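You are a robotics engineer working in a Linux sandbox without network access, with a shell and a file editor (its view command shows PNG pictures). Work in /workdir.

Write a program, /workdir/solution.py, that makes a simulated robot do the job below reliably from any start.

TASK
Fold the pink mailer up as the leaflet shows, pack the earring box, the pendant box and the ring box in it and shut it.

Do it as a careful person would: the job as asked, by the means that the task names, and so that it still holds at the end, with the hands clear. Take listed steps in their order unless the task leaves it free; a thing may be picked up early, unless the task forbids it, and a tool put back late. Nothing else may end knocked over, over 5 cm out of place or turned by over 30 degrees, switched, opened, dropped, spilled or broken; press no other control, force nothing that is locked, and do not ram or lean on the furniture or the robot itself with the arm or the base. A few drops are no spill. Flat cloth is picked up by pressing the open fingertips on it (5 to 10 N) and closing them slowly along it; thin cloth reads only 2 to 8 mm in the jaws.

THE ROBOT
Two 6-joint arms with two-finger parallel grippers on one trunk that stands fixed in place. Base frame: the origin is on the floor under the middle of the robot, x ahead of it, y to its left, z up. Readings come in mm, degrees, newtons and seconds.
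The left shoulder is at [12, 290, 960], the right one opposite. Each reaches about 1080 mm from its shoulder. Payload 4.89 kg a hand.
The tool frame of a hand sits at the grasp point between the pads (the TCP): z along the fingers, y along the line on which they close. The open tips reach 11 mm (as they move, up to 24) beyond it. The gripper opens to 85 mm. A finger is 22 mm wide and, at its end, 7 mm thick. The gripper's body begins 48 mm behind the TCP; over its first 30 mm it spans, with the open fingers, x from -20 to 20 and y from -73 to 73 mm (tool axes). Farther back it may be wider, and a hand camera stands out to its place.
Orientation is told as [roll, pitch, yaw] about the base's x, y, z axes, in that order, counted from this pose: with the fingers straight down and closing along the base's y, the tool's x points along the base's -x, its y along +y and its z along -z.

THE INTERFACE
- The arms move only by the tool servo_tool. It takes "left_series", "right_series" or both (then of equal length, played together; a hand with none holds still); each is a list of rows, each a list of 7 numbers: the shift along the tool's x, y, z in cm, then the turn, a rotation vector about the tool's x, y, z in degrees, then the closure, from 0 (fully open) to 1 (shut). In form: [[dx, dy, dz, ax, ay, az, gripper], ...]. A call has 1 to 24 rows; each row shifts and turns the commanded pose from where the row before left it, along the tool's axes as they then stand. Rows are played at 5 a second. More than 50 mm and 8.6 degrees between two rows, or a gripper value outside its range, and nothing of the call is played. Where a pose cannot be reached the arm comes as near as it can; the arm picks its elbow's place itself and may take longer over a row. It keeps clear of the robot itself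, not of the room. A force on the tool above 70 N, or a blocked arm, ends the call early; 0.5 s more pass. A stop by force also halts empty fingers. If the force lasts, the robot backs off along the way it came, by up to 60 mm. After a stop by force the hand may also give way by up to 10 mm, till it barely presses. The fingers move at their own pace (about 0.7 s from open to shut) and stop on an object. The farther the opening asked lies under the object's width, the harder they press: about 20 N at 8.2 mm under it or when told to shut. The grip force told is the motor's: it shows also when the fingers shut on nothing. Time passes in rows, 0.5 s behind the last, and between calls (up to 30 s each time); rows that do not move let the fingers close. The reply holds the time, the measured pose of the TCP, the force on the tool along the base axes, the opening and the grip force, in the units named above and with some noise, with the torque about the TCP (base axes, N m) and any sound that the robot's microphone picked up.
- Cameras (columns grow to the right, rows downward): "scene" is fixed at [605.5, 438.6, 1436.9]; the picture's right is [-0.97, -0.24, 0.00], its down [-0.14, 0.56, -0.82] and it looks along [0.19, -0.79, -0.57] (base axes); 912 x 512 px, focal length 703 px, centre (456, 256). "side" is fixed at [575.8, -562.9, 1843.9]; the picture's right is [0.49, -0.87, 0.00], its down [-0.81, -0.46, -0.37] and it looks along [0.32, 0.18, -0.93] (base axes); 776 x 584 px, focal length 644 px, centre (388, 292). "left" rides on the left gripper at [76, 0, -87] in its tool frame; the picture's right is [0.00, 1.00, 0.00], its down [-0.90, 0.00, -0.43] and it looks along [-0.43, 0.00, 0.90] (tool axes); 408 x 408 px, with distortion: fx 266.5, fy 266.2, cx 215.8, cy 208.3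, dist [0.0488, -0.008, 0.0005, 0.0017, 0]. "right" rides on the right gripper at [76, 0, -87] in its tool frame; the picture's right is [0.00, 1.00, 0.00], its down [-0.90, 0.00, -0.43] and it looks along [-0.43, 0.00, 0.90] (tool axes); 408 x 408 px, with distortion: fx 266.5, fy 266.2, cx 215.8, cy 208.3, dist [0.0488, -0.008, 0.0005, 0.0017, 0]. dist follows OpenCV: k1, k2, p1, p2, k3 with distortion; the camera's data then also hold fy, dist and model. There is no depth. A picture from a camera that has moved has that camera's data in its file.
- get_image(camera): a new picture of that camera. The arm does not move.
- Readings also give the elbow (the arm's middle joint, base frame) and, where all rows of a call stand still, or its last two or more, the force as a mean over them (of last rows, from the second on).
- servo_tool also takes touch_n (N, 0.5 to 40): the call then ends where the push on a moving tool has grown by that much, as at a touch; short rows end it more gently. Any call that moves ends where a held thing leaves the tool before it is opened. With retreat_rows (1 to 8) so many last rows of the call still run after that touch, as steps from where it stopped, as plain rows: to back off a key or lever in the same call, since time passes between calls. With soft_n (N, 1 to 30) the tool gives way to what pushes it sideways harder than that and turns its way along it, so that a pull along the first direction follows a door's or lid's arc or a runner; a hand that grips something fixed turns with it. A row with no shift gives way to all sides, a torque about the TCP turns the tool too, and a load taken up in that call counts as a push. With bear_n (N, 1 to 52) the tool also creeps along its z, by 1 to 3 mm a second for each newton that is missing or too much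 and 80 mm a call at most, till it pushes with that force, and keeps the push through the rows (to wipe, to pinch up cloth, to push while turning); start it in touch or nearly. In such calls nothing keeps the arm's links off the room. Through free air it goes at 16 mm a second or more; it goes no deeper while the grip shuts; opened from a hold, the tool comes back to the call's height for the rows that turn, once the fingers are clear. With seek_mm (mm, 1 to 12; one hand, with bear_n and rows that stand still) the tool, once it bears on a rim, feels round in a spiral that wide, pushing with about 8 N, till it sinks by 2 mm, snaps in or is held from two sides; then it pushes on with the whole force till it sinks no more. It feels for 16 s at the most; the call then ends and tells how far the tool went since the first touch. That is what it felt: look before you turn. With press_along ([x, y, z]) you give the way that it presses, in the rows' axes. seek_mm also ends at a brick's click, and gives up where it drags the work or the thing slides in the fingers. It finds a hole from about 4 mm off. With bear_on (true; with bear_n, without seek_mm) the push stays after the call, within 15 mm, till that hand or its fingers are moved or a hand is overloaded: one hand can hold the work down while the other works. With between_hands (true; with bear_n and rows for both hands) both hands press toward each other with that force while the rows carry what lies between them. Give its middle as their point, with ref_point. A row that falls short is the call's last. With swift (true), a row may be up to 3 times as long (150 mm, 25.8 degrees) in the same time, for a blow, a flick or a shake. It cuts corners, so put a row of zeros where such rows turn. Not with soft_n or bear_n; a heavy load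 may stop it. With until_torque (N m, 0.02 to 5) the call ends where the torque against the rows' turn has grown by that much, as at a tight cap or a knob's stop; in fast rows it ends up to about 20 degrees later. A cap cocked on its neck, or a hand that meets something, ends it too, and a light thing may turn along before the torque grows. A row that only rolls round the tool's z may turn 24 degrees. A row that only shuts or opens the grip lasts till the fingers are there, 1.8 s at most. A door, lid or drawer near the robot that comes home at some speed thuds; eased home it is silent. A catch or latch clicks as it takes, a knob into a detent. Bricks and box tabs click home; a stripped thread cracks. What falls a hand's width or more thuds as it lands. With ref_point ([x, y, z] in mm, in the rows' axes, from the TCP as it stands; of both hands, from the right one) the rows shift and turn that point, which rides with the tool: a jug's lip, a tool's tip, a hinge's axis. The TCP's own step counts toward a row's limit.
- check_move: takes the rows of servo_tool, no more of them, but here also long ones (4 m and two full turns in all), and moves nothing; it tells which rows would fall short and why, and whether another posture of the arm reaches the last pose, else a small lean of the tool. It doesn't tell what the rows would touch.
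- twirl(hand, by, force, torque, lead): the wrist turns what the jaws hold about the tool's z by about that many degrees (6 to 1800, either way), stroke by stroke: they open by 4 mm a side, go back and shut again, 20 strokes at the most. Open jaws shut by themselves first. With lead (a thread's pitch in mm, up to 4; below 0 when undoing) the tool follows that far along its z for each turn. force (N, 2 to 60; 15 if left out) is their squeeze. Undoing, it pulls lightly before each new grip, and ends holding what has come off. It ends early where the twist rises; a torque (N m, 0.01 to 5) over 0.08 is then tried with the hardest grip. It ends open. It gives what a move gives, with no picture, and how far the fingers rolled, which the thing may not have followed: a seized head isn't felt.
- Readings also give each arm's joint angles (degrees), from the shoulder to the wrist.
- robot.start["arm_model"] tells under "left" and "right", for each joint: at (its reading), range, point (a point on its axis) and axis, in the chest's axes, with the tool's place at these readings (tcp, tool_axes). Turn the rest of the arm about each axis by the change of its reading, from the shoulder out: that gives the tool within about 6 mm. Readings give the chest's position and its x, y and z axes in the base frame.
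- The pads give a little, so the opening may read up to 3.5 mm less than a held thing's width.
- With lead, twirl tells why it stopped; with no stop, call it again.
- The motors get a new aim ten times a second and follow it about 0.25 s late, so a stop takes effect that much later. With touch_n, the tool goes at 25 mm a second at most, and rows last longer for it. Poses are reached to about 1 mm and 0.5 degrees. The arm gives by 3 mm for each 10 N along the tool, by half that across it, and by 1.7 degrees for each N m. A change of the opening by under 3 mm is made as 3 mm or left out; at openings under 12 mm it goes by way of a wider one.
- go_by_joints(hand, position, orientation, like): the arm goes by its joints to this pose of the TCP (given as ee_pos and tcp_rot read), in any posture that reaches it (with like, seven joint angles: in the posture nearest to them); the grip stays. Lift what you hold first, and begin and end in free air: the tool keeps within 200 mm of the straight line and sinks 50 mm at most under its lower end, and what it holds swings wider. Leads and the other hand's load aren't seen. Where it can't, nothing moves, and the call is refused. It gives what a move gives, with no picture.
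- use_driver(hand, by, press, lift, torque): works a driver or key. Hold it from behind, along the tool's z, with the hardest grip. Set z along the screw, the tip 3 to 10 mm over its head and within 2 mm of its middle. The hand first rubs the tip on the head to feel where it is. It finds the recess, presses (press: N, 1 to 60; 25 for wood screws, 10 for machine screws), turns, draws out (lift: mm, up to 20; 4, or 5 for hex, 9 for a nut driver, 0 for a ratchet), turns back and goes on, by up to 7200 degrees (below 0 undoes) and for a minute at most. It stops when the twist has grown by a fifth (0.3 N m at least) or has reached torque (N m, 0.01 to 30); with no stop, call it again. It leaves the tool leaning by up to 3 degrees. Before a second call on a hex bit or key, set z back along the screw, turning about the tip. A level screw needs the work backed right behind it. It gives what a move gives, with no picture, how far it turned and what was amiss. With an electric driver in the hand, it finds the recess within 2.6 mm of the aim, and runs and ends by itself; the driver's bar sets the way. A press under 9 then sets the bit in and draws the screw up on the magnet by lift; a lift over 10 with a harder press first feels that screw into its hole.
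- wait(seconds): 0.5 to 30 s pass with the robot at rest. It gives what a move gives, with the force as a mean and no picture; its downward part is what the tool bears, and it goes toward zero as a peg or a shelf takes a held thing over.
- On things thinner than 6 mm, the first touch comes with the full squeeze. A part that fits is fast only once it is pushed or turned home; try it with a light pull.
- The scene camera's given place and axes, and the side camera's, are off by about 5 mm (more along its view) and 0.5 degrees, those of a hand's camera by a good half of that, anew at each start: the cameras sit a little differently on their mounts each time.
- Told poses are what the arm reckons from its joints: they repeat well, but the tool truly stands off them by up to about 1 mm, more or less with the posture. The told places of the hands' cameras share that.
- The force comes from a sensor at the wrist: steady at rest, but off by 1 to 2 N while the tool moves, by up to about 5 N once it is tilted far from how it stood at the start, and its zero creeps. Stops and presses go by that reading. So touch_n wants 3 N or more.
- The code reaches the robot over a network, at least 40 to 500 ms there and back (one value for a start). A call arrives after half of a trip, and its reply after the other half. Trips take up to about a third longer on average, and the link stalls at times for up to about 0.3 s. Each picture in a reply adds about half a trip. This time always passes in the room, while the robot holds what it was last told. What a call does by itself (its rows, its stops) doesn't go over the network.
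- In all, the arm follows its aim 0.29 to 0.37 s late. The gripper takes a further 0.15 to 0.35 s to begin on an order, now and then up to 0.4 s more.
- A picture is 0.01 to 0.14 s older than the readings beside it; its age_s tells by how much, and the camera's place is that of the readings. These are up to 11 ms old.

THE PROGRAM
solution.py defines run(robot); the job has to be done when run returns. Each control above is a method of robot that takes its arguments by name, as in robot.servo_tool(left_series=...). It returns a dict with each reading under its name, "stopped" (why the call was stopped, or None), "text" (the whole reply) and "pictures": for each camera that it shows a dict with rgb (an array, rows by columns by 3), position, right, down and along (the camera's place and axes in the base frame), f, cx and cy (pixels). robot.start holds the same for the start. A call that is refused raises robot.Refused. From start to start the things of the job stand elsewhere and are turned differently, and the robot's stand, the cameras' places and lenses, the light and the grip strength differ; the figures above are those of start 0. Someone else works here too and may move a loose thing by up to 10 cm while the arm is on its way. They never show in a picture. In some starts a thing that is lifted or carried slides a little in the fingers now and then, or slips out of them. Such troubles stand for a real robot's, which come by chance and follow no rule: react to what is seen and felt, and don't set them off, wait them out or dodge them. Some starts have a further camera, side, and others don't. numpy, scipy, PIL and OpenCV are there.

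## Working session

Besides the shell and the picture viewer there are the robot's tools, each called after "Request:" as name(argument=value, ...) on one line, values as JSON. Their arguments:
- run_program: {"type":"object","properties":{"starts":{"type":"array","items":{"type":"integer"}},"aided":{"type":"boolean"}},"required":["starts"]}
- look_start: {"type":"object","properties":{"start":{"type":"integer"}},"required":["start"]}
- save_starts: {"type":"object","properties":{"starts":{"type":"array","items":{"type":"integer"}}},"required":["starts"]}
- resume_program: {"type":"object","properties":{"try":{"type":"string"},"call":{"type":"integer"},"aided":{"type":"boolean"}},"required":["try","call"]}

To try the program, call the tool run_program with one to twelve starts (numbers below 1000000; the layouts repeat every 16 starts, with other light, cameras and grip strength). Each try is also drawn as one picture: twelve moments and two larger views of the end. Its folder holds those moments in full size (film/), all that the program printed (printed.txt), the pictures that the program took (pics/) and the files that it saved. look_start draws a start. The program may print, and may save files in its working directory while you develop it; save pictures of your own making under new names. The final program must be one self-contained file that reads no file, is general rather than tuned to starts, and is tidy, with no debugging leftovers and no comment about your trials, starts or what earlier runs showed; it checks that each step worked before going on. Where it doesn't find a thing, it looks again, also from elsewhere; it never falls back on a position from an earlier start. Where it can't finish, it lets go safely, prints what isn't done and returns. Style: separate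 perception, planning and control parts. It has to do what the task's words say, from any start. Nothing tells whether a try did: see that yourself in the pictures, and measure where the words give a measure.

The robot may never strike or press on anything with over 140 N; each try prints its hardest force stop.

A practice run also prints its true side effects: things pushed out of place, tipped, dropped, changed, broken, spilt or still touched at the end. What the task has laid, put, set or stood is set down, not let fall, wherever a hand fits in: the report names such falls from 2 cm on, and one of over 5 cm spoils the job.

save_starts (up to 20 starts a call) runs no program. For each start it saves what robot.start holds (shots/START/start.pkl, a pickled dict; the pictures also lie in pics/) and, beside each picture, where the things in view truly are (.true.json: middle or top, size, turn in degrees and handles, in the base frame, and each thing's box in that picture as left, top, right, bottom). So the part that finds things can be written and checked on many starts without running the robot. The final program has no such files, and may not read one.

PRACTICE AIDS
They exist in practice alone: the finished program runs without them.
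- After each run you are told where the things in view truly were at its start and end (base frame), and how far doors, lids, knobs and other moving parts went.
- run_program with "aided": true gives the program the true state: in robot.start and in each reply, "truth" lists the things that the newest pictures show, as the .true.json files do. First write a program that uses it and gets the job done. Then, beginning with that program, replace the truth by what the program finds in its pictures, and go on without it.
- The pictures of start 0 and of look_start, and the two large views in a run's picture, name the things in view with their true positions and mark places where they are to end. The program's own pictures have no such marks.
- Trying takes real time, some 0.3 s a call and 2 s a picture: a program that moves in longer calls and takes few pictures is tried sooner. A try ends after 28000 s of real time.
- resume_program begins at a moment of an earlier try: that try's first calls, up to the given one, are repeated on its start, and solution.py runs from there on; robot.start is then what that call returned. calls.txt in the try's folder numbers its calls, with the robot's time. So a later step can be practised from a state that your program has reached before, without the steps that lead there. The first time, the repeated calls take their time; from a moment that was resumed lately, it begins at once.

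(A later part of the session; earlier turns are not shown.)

View /workdir/pics/scenes1.png

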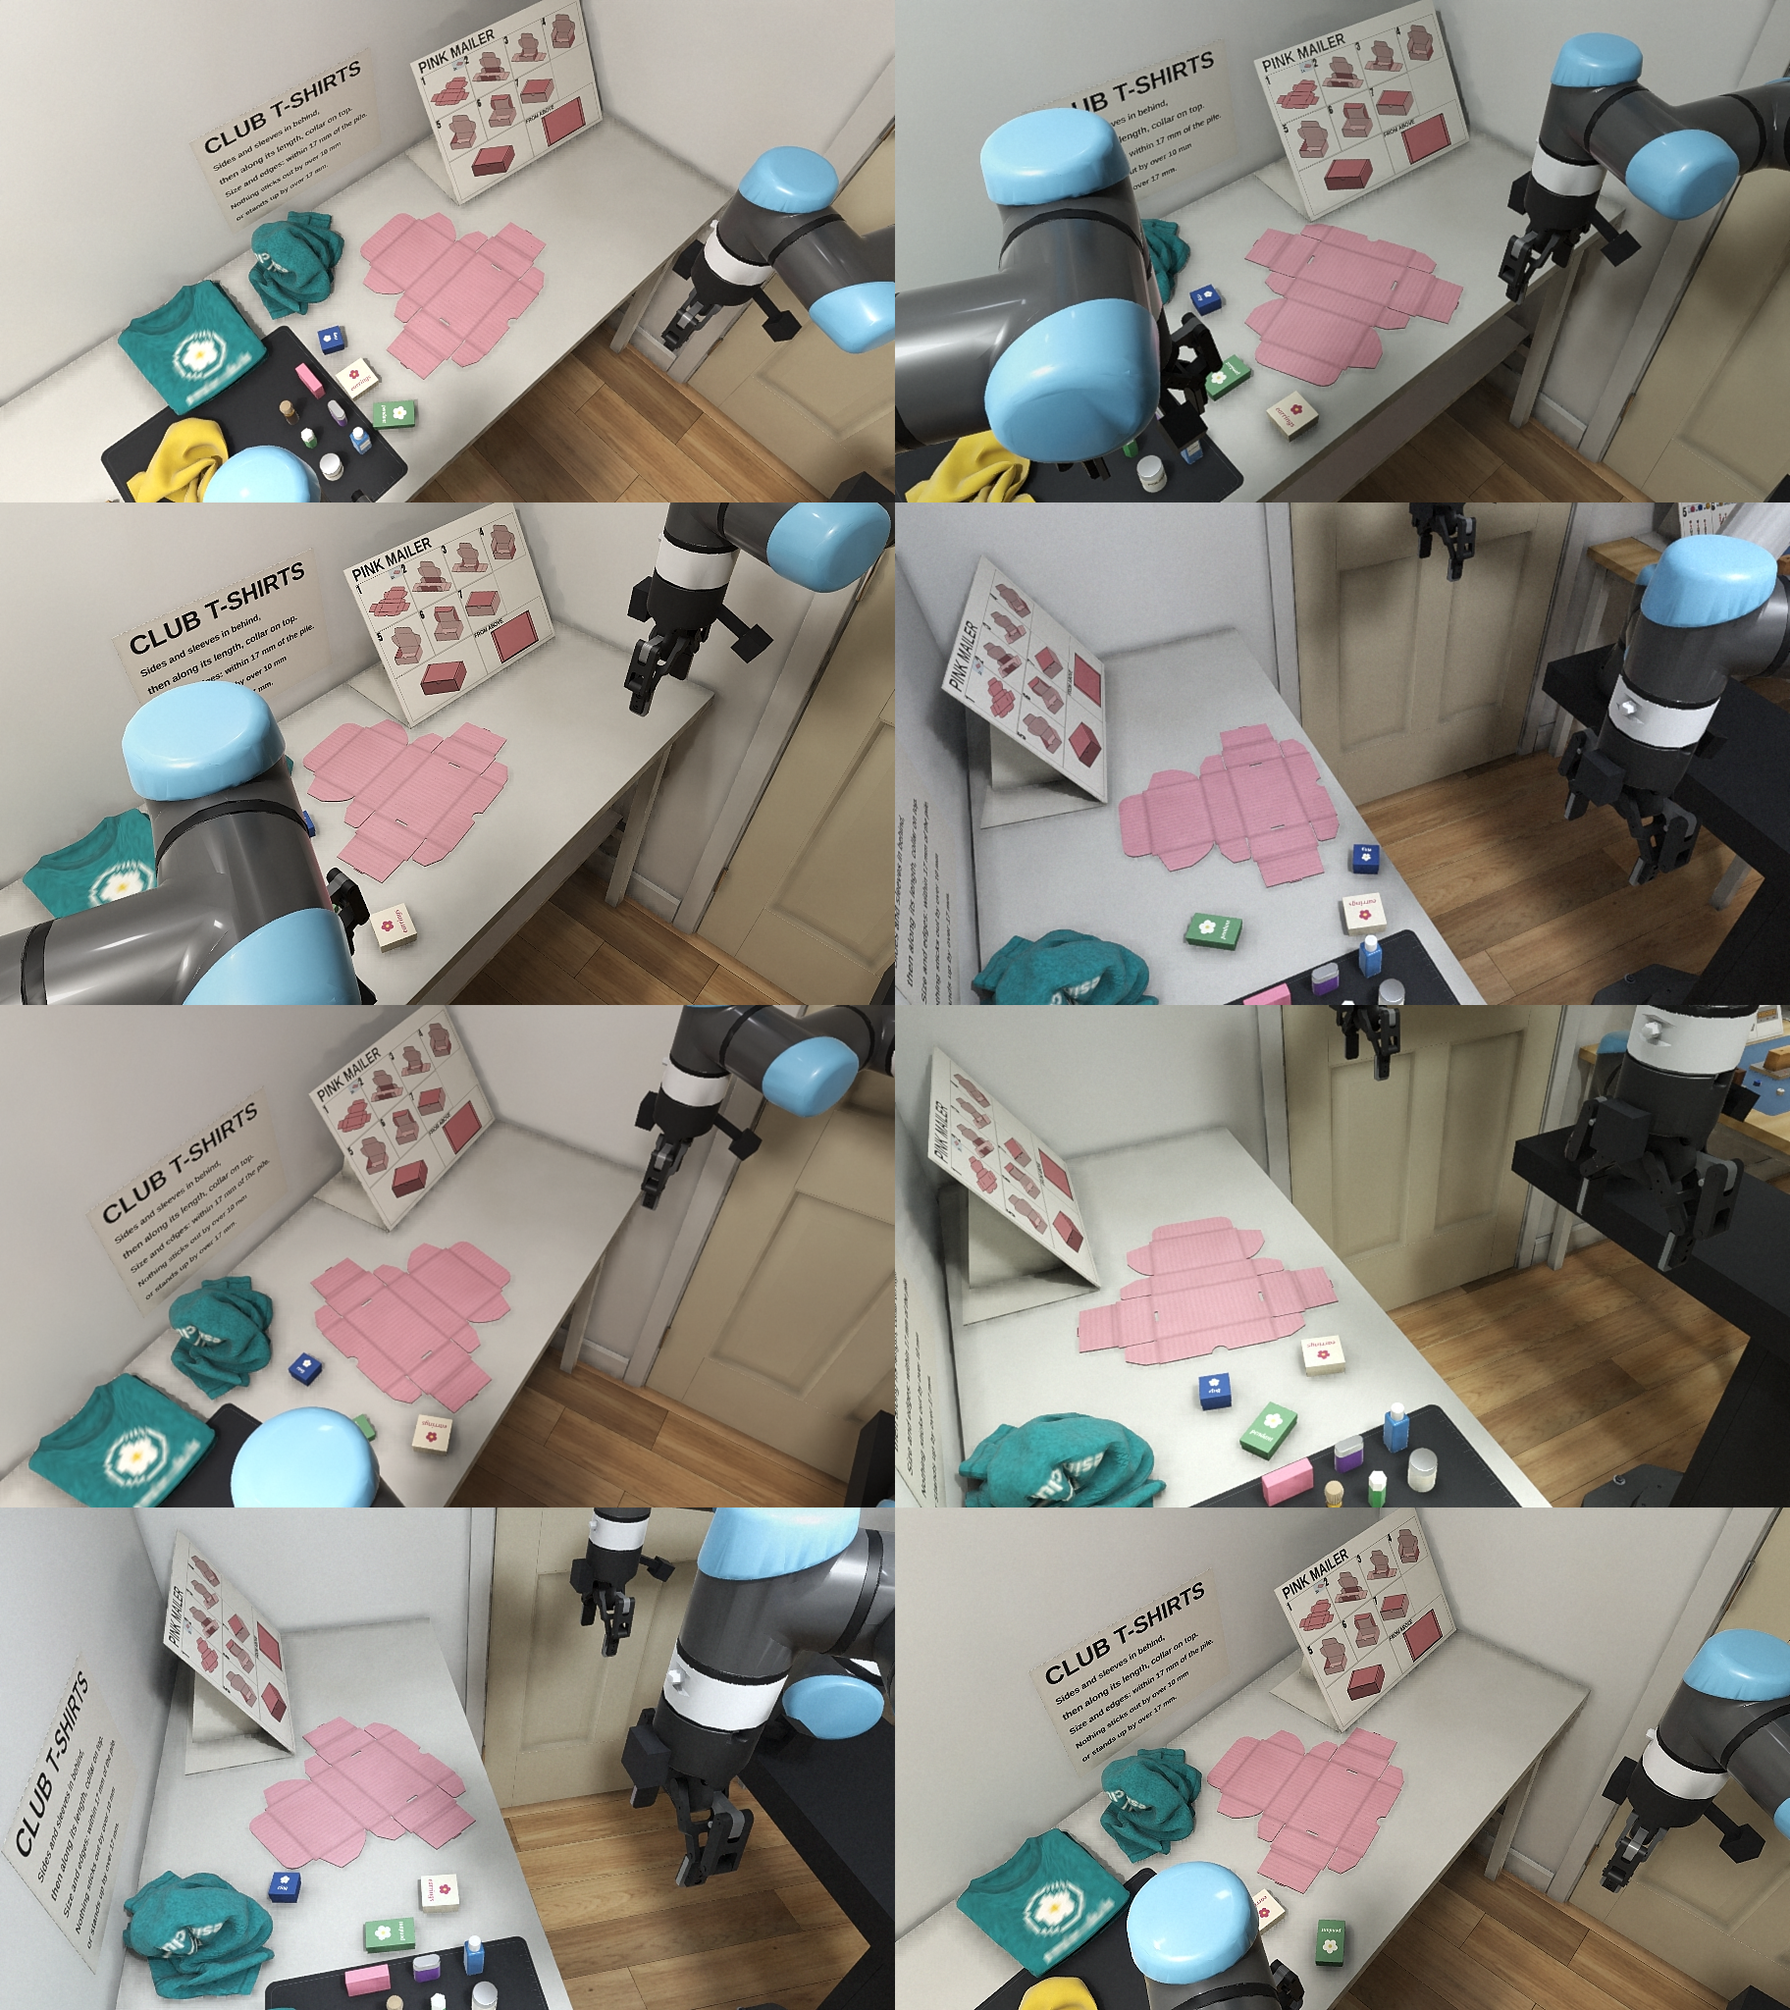

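```bash
cd /workdir && ls && cat lib.py
```

```text
__pycache__
card.py
dump.py
geo.py
kin.py
lib.py
ov.py
pics
reach.py
runs
search1.py
search2.py
shots
show.py
solution.py
start0
t.py
import numpy as np, cv2, math, json
from scipy.spatial.transform import Rotation as Rot
from kin import *
from card import *
import pickle
np.set_printoptions(suppress=True,precision=1,linewidth=150)
R0=np.diag([-1.,1,-1]); Z=np.array([0,0,1.])
def rot(axis,deg):
    a=np.asarray(axis,float); return Rot.from_rotvec(a/np.linalg.norm(a)*np.radians(deg)).as_matrix()
def rpy2R(rpy): return Rot.from_euler('xyz',rpy,degrees=True).as_matrix()@R0
def R2rpy(R): return Rot.from_matrix(R@R0).as_euler('xyz',degrees=True)
def unit(v): v=np.asarray(v,float); return v/np.linalg.norm(v)
def frame(z,x):
    z=unit(z); x=np.asarray(x,float); x=unit(x-z*(x@z)); return np.stack([x,np.cross(z,x),z],1)
def ang(A,B): return np.degrees(Rot.from_matrix(A.T@B).magnitude())
def sind(a): return math.sin(math.radians(a))
def cosd(a): return math.cos(math.radians(a))
class Mf:
    def __init__(s,x,y,yaw):
        s.o=np.array([x,y,740.]); s.yaw=yaw; s.R=rot(Z,yaw); s.ex=s.R[:,0]; s.ey=s.R[:,1]
    def __call__(s,x,y,z=0): return s.o+s.R@np.array([x,y,z],float)
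    def v(s,x,y,z=0): return s.R@np.array([x,y,z],float)
    def inv(s,p): return s.R.T@(np.asarray(p)-s.o)
class Bot:
    def __init__(s,robot):
        s.r=robot; s.last=robot.start; s.cmd={}; s.grip={}; s.T={}; s.n=0; s.quiet=False; s.lax=False; s.dec=0
        st=robot.start if 'arm_model' in robot.start else pickle.load(open('/workdir/shots/0/start.pkl','rb')); s.arm={h:Arm(st,h) for h in('left','right')}; s.mingap=3
        for h in('left','right'):
            s.cmd[h]=s.pose(h); s.grip[h]=float(np.clip(1-s.last[h+'_opening']/85,0,1))
            if s.grip[h]>.97: s.grip[h]=1.
    def pose(s,h): return np.array(s.last[h+'_ee_pos'],float),rpy2R(s.last[h+'_tcp_rot'])
    def F(s,h): return np.array(s.last[h+'_contact_force'])
    def rows(s,h,wps,step,astep):
        p0,Ra=s.cmd[h]; g0=s.grip[h]; out=[]; poses=[]
        for w in wps:
            p=np.asarray(w[0],float); R=Ra if len(w)<2 or w[1] is None else w[1]; g=g0 if len(w)<3 or w[2] is None else w[2]
            rv=Rot.from_matrix(Ra.T@R).as_rotvec()
            n=max(1,math.ceil(np.linalg.norm(p-p0)/step-1e-6),math.ceil(np.degrees(np.linalg.norm(rv))/astep-1e-6))
            for i in range(n):
                Ri=Ra@Rot.from_rotvec(rv*i/n).as_matrix()
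                out.append([float(x) for x in [*(Ri.T@(p-p0)/n/10),*np.degrees(rv/n),g]])
                poses.append((p0+(p-p0)*(i+1)/n,Ra@Rot.from_rotvec(rv*(i+1)/n).as_matrix(),g))
            p0,Ra,g0=p,R,g
        return out,poses
    def path(s,h,wps,step=40,astep=8,**kw):
        rows,poses=s.rows(h,wps,step,astep); s.check(h,poses)
        for i in range(0,len(rows),24):
            s.last=s.r.servo_tool(**{h+'_series':rows[i:i+24]},**kw); s.n+=1
            p,R,g=poses[min(i+24,len(rows))-1]; q,Q=s.pose(h)
            s.grip[h]=g; s.cmd[h]=(p,R)
            note=s.last['text'].split('t: ')[0].strip()+' '+str(s.last['stopped'] or '')
            extra=[l for l in s.last['text'].split('\n') if not l.startswith(('t: ','left','right','chest'))]
            short=not s.lax and np.linalg.norm(q-p)>4 and np.linalg.norm(s.F(h))<4 and not s.last['stopped']
            if s.last['stopped'] or short or 'bear_n' in kw or 'soft_n' in kw:
                F=Q.T@s.F(h); s.cmd[h]=(q-Q@(F*[.15,.15,.3]) if np.linalg.norm(F)>2 else q,R if ang(Q,R)<1.5 else Q)
            if not s.quiet or short or (extra and not (len(extra)==1 and 'as much as was asked' in extra[0])): print(s.n,h[0],p,'e',q-p,round(ang(Q,R),1),'F',s.F(h),'o',s.last[h+'_opening'],'SHORT' if short else '',' '.join(extra).replace('the force on the tool changed by as much as was asked','TOUCH').split('; the commanded')[0][:250])
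            if short or 'limit at' in str(s.last['stopped']) or 'block' in str(s.last['stopped']): raise RuntimeError('stop')
            if s.last['stopped']: break
        return s.last
    def q(s,h): return np.array(s.last[h+'_joint angles'])[[0,1,3,4,5,6]]
    def check(s,h,poses):
        o='left' if h=='right' else 'right'; O=np.vstack([hand_world(*s.pose(o),s.grip[o]),arm_spheres(s.arm[o],s.q(o))]); q=s.q(h)
        for i,(p,R,g) in enumerate(poses):
            q,e=s.arm[h].ik(p,R,q); A=arm_spheres(s.arm[h],q); d=gap(np.vstack([hand_world(p,R,g),A]),O)
            if e>2: raise RuntimeError(f'IK {h} row {i} {p} {q} {e}')
            if d<s.mingap: raise RuntimeError(f'gap {h} row {i} {p} {d}')
    def press(s,h,pt,R,tip,n,g=None):
        s.go(h,at(pt+30*Z,R,tip),R,g); s.go(h,at(pt+6*Z,R,tip)); s.go(h,at(pt-8*Z,R,tip),touch_n=4)
        s.hold(h,4,bear_n=n,bear_on=True,press_along=[float(x) for x in R.T@-Z])
    def drag(s,M,N,h='right',n=20):
        R=frame(-Z,-M.ey); s.go(h,M(0,0,60),R,0); s.go(h,M(0,0,20)); s.go(h,M(0,0,0),touch_n=4)
        z=s.cmd[h][0][2]-.3*n; s.go(h,M(0,0,z-740)); s.go(h,N(0,0,z-740),frame(-Z,-N.ey),step=4,astep=1.5); s.rel(h,[0,0,60])
    def slide(s,M,N,X=135,Y=0,h='right',n=15,step=5,g=.12,flip=1):
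        R=frame(-Z,flip*M.ex); s.go(h,M(X,Y,60),R,g); s.go(h,M(X,Y,24)); s.go(h,M(X,Y,0),touch_n=4)
        z=s.cmd[h][0][2]-.3*n-740; s.go(h,M(X,Y,z)); k=int(abs(N.yaw-M.yaw)/10)+1
        Ms=[Mf(*(M.o+(N.o-M.o)*i/k)[:2],M.yaw+(N.yaw-M.yaw)*i/k) for i in range(1,k+1)]
        s.path(h,[(K(X,Y,z),frame(-Z,flip*K.ex)) for K in Ms],step=step,astep=4); print('drag F',s.F(h)); s.rel(h,[0,0,80])
    def carry(s,C,ear,N,h='right',flip=1):
        k=1 if ear[0]=='r' else -1; y=-68 if ear[1]=='f' else 68; M=C.M
        loc=M.inv(C.pt(ear,k*103,y)); loc[2]=36
        def j6(f):
            q=[s.solve(h,K(*loc),frame(-Z,f*K.ey)) for K in(M,N)]
            return 999 if q[0] is None or q[1] is None or abs(q[0][5]-q[1][5])>abs(N.yaw-M.yaw)+60 else max(abs(q[0][5]),abs(q[1][5]))
        flip=min((1,-1),key=j6); R=frame(-Z,flip*M.ey)
        s.fly(h,M(*loc)+70*Z,R,.5); s.go(h,M(*loc)); s.hold(h,1,1); print('pinch',s.last[h+'_opening']); n=int(abs(N.yaw-M.yaw)/10)+1
        Ms=[Mf(*(M.o+(N.o-M.o)*i/n)[:2],M.yaw+(N.yaw-M.yaw)*i/n) for i in range(1,n+1)]
        s.path(h,[(K(*loc),frame(-Z,flip*K.ey)) for K in Ms],step=15,astep=5); s.hold(h,1,.6); s.rel(h,[0,0,100])
    def solve(s,h,p,R):
        A=s.arm[h]; best=None
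        for j in(0,-120,120):
            q=A.at.copy(); q[5]=j; q,e=A.ik(np.asarray(p,float),R,q)
            if e<1: return q
    def fly(s,h,p,R=None,g=None,**kw):
        p0,Ra=s.cmd[h]; R=Ra if R is None else R; p=np.asarray(p,float); q0=s.q(h); q1=s.solve(h,p,R)
        if q1 is None: raise RuntimeError(f'no IK {h} {p}')
        n=int(abs(q1-q0)[3:].max()/40)+1
        return s.path(h,[(p0+(p-p0)*i/n,s.arm[h].fk(q0+(q1-q0)*i/n)[1] if i<n else R,g) for i in range(1,n+1)],**kw)
    def go(s,h,p,R=None,g=None,**kw): return s.path(h,[(p,R,g)],**kw)
    def rel(s,h,d,g=None,**kw): return s.go(h,s.cmd[h][0]+np.asarray(d,float),None,g,**kw)
    def hold(s,h,n=3,g=None,**kw): return s.path(h,[(s.cmd[h][0],None,g)]*n,**kw)
    def see(s,*cams,show=True):
        out={}
        for c in cams or ('side',):
            r=s.r.get_image(camera=c); s.n+=1
            t=r.get('truth',[])
            for x in (t['things'] if isinstance(t,dict) else t): s.T[x['name']]=out[x['name']]=x
        for k,x in list(out.items()):
            if k.endswith(' ear') and 'pink mailer' in s.T:
                w='pink mailer '+k.split()[3]+' wall'; a=np.array(x['axis']); M=s.M(); sg=(1 if 'back' in k else -1); a=a*(1 if 'left' in k else -1)*sg
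                if w not in out: s.T[w]=out[w]={'now':math.degrees(math.atan2(a[2],sg*a@M.ey))}
        if show:
            m=out.get('pink mailer',{})
            print(s.n,'SEE',m.get('centre'),m.get('yaw'),m.get('tilt'),' '.join(f"{''.join(w[0] for w in k.split()[2:]) if 'lid' != k.split()[-1] else 'lid'}={x['now']:.{s.dec}f}" for k,x in sorted(out.items()) if 'now' in x and abs(x['now'])>1.5))
        return r
    def C(s):
        A={}
        for k,x in s.T.items():
            if 'now' in x and k.startswith('pink mailer'): A['lid' if k=='pink mailer lid' else ''.join(w[0] for w in k.split()[2:])]=x['now']
        return Card(s.M(),**A)
    def pin(s,h,pt,R,n,g=1,up=40):
        s.fly(h,contact(pt+up*Z,-Z,R),R,g); s.go(h,contact(pt+5*Z,-Z,R)); s.go(h,contact(pt-8*Z,-Z,R),touch_n=4)
        s.hold(h,4,bear_n=n,bear_on=True,press_along=[float(x) for x in R.T@-Z])
    def unpin(s,h,up=60):
        s.cmd[h]=s.pose(h); s.lax=True; s.rel(h,[0,0,up]); s.lax=False; s.cmd[h]=s.pose(h)
    def M(s):
        m=s.T['pink mailer']; return Mf(m['centre'][0],m['centre'][1],m['yaw'])
    def look(s,h,target,dist,along,down):
        Rc=np.array([[0,1,0],[-.9026,0,-.4305],[-.4305,0,.9026]]).T
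        a=unit(along); d=np.asarray(down,float); d=unit(d-a*(d@a)); W=np.stack([np.cross(d,a),d,a],1)
        R=W@Rc.T; p=np.asarray(target)-a*dist-R@np.array([76,0,-87])
        s.go(h,p,R); return s.see(h)

def tilted(azim,tilt,roll=0):
    "fingers point down, leaning `tilt` toward azimuth `azim`; camera on top (roll 0)"
    a=np.array([cosd(azim),sind(azim),0]); return frame(a*sind(tilt)-Z*cosd(tilt),a*cosd(tilt)+Z*sind(tilt))@rot(Z,roll)
def at(p,R,off): return np.asarray(p)-R@np.asarray(off,float)
def contact(pt,n,R,tz=23.3):
    "TCP such that the shut tip's foremost corner along n touches the plane at pt"
    C=np.array([[x,y,tz] for x in(-11,11) for y in(-7.5,7.5)])@R.T; d=C@n; w=np.exp((d-d.max())/2); c=w@C/w.sum()
    return pt-c-n*(d.max()-c@n)

def push(card,n,y,r,a,R,off=-1.45):
    "TCP with the shut tip on panel n's outer face, r from its hinge, y along it, panel at angle a"
    par,h,o,_=PANELS[n]; c=card.but(**{n:a}); o=np.array(o,float); side=np.array([abs(o[1]),abs(o[0])])
    pt=np.array(h)+o*r+side*y; Rn=c.T(n)[0]
    return contact(c.pt(n,*pt,HZ+off),Rn[:,2],R)
def fold(b,h,C,n,y,r,amax,R,a0=-35,back=25):
    out=C.T(n)[0]@np.array([*PANELS[n][2],0.]); p0=push(C,n,y,r,0,R,-24)
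    b.go(h,p0+out*45+90*Z,R,1); b.path(h,[(p0+out*45,),(p0,)])
    b.path(h,[(push(C,n,y,r,a,R),) for a in np.linspace(0,amax,int(amax/12)+2)],step=12); b.hold(h,2); F=b.F(h); b.see(h)
    b.path(h,[(push(C,n,y,r,a,R,-1.45-(amax-a)*.1),) for a in np.linspace(amax,amax*.5,5)[1:]]+[(push(C,n,y,r,amax*.5,R,-back)-R[:,2]*25,)],step=15); print(n,'F',F-b.F(h)); b.see(h)

def wrap(a): return (a+180)%360-180
def raise_wall(b,h,C,ear,lean0,lean1,amax=91):
    "pinch an upright ear and swing its wall up"
    M=C.M; k=1 if ear[0]=='r' else -1; s=-1 if ear[1]=='f' else 1; w=ear[1]+'w'; a0=C.A.get(w,0)
    def pose(a,flip):
        l=lean0+(lean1-lean0)*a/amax; z=-Z*cosd(l)+M.ey*s*sind(l)
        return C.but(**{w:a,ear:90}).pt(ear,k*(80.5+35),s*(49+32))+z*-7,frame(z,flip*M.ey)
    def j6(f):
        q=[b.solve(h,*pose(a,f)) for a in(0,amax)]
        return 999 if q[0] is None or q[1] is None else max(abs(q[0][5]),abs(q[1][5]))
    f=min((1,-1),key=j6); p,R=pose(a0,f)
    b.fly(h,p+50*Z,R,.75); b.go(h,p); b.hold(h,1,1); print('pinch',b.last[h+'_opening'])
    b.path(h,[pose(a,f) for a in np.linspace(a0,amax,14)[1:]]); F=b.F(h); b.see('side')
    b.hold(h,1,.75); print('F',F-b.F(h)); p,R=b.cmd[h]; b.go(h,p-R[:,2]*40+30*Z); b.see('side')
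def G(w): return float(np.clip(1-w/85,0,1))
def ear_track(th,r=35.5,s=36.1): return 49+r*cosd(th)-s*sind(th),1.5+r*sind(th)+s*cosd(th)
def F_pose(M,k,th,pre=0):
    y,z=ear_track(th); g=G(max(2*(y-7.5),13)); return M(k*80.5,0,z-pre+tipz(g)),frame(-Z,k*M.ex),g
def roll_pose(M,k,u,z,psi,w,lean,Y=5):
    "u,z: inner tip corner of the outer finger, from the root hinge"
    ui=-k*M.ex; c=cosd(psi)*ui+sind(psi)*Z; zt=sind(psi)*ui-cosd(psi)*Z; zz=zt*cosd(lean)+M.ey*sind(lean)
    R=frame(zz,-M.ey); g=G(w)
    return M(k*83,Y,1.5)+ui*u+Z*z+c*w/2-zz*tipz(g),R,g
ROLL=[(-104,16,45,40),(-75,38,45,40),(-45,48,45,40),(-20,45,45,40),(-2,40,45,40),(-2,39,22,40),(-2,38,0,40),(-2,27,0,36),(-2,22,0,24),(-2,20,0,14)]
def ear_profile(th,y0,y1):
    P=np.array([(3.5,44.5),(30,44.5),(46,19.5),(46,0)]); P=np.vstack([np.linspace(a,b,60) for a,b in zip(P,P[1:])])
    y=49+P[:,0]*cosd(th)-P[:,1]*sind(th); z=1.5+P[:,0]*sind(th)+P[:,1]*cosd(th); return z[(y>=y0)&(y<=y1)].max()
def F2(M,k,tb,tf,pre=0,flip=1):
    yb=ear_track(tb,34.3,37.8)[0]; yf=ear_track(tf,34.3,37.8)[0]; w=np.clip(yb+yf-7.5,14,85); c=(yb-yf)/2; g=G(w)
    z=min(ear_profile(tb,c+w/2,c+w/2+7.5),ear_profile(tf,w/2-c,w/2-c+7.5))
    return M(k*80.5,c,z-pre+tipz(g)),frame(-Z,flip*k*M.ex),g
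ROLL2=[(-104,16,45,40),(-75,38,45,40),(-45,48,45,40),(-20,45,45,40),(-3,40,45,40),(-2,39,22,40),(-2,38,0,40),(-2,27,0,36),(-2,11,0,27)]
def roll(b,h,M,k,lean=25,press=16):
    q=b.quiet; b.lax=True
    p,R,g=roll_pose(M,k,*ROLL2[0],lean); b.fly(h,p+110*Z+k*M.ex*15,R,g); b.path(h,[(p+k*M.ex*15,),(p,)])
    b.path(h,[roll_pose(M,k,*w,lean) for w in ROLL2[1:]],step=12,astep=5); b.see('side')
    b.path(h,[roll_pose(M,k,-1.5,13,0,14,lean)]*3); p,R,g=roll_pose(M,k,-1.5,14.5,0,9.7,lean); b.path(h,[(p,R,1)]*4); b.see('side')
    b.rel(h,[0,0,-5]); b.path(h,[roll_pose(M,k,-3,14,0,20,lean)]*2); b.path(h,[roll_pose(M,k,-8,60,0,26,lean)]); b.see('side')
    R=roll_pose(M,k,-2,20,0,30,20)[1]; pt=M(k*77,0,52)
    b.path(h,[(contact(pt+8*Z,-Z,R),R,1)]*2); b.path(h,[(contact(pt-(press*.3+5)*Z,-Z,R),)]*2,step=3); b.see('side'); b.lax=False
def wing_pose(M,k,phi,w,R,r=21,h=32,Yl=50.5):
    d=k*M.ex*cosd(phi)-M.ey*sind(phi); n=-k*M.ex*sind(phi)-M.ey*cosd(phi); g=G(w)
    pt=M(k*72.3,Yl,49.5+h)+d*r-n*1.45; s=-np.sign(R[:,1]@M.ey)
    C=np.array([[x,s*y,tipz(g)] for x in(-11,11) for y in(w/2,w/2+7.5)])@R.T; e=C@n; wt=np.exp((e-e.max())/2); c=wt@C/wt.sum()
    p=pt-c-n*(e.max()-c@n); p[2]=pt[2]-C[:,2].mean()
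    return p,R,g
def wing(b,h,M,k,tilt=60,wend=10,flip=1):
    R=frame(-Z*cosd(tilt)-k*M.ex*sind(tilt),flip*Z); b.lax=True
    p,_,g=wing_pose(M,k,0,45,R); p=p+M.ey*10
    b.fly(h,p+k*M.ex*50+40*Z,R,g); b.path(h,[(p+k*M.ex*40,),(p,)])
    for a in(30,60,90,120):
        b.path(h,[wing_pose(M,k,a-d,45,R) for d in(20,10,0)],step=10); b.see('side')
    W=[]
    for a in(135,150,160,168):
        w=max(wend,4+2.9+21*sind(a)+(168-a)*.3); W.append(wing_pose(M,k,a,w,R))
    b.path(h,W+W[-1:]*2,step=10); b.see('side',h)
    b.path(h,[wing_pose(M,k,a,45,R) for a in(150,130,110,90,70)],step=10); b.rel(h,k*M.ex*60+30*Z); b.see('side'); b.lax=False
def grab_wall(b,h,M,k):
    p,R,g=roll_pose(M,k,-10,25,0,26,25,Y=-8); b.fly(h,p+60*Z-M.ey*20,R,g); b.go(h,p); b.hold(h,1,1); b.rel(h,[0,0,-2]); print('wall',b.last[h+'_opening'])
def drop_wall(b,h,M,k):
    b.lax=True; b.hold(h,1,G(26)); b.hold(h,1,G(26)); b.rel(h,M.v(0,-20,60)); b.rel(h,M.v(k*70,-20,40)); b.lax=False; b.cmd[h]=b.pose(h)
def wing_pose(M,k,phi,R,r=29,h=52,Yl=50.5):
    d=k*M.ex*cosd(phi)-M.ey*sind(phi); n=-k*M.ex*sind(phi)-M.ey*cosd(phi)
    pt=M(k*72.3,Yl,49.5+h)+d*r-n*1.45; p=contact(pt,n,R); p[2]=pt[2]-23.3*R[2,2]
    return p,R,1
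def wing(b,h,M,k,tilt=60,amax=170,flip=1):
    R=frame(-Z*cosd(tilt)-k*M.ex*sind(tilt),flip*Z); b.lax=True
    p,_,g=wing_pose(M,k,0,R); p=p+M.ey*10
    b.fly(h,p+k*M.ex*50+40*Z,R,g); b.path(h,[(p+k*M.ex*40,),(p,)])
    for a in(30,60,90,120,150,amax,amax+10):
        b.path(h,[wing_pose(M,k,a-d,R) for d in(10,0,0)],step=10); b.see('side')
    b.see(h)
    b.path(h,[wing_pose(M,k,a,R) for a in(150,130,110,90,70)],step=10); b.rel(h,k*M.ex*60+30*Z); b.see('side'); b.lax=False
def vgrip(M,a,f,lam,sB=20,w=None,flip=1,Yl=50.5,X=0):
    C=np.array([Yl-94.5*sind(a),49.5+94.5*cosd(a)]); e1=np.array([sind(a),-cosd(a)]); e2=np.array([-sind(a+f),cosd(a+f)])
    z=np.array([sind(lam),-cosd(lam)]); c=np.array([cosd(lam),sind(lam)])
    PB=C+sB*e2+1.45*np.array([cosd(a+f),sind(a+f)]); A0=C+1.45*np.array([cosd(a),sind(a)])
    if w is None: PA=A0+e1*((PB-A0)@z)/(e1@z); w=(PA-PB)@c
    else: PA=A0+e1*sB
    g=G(w); p=PA-c*w/2-z*tipz(g)
    return M(X,*p),frame(M.v(0,*z),flip*M.ex),g
```

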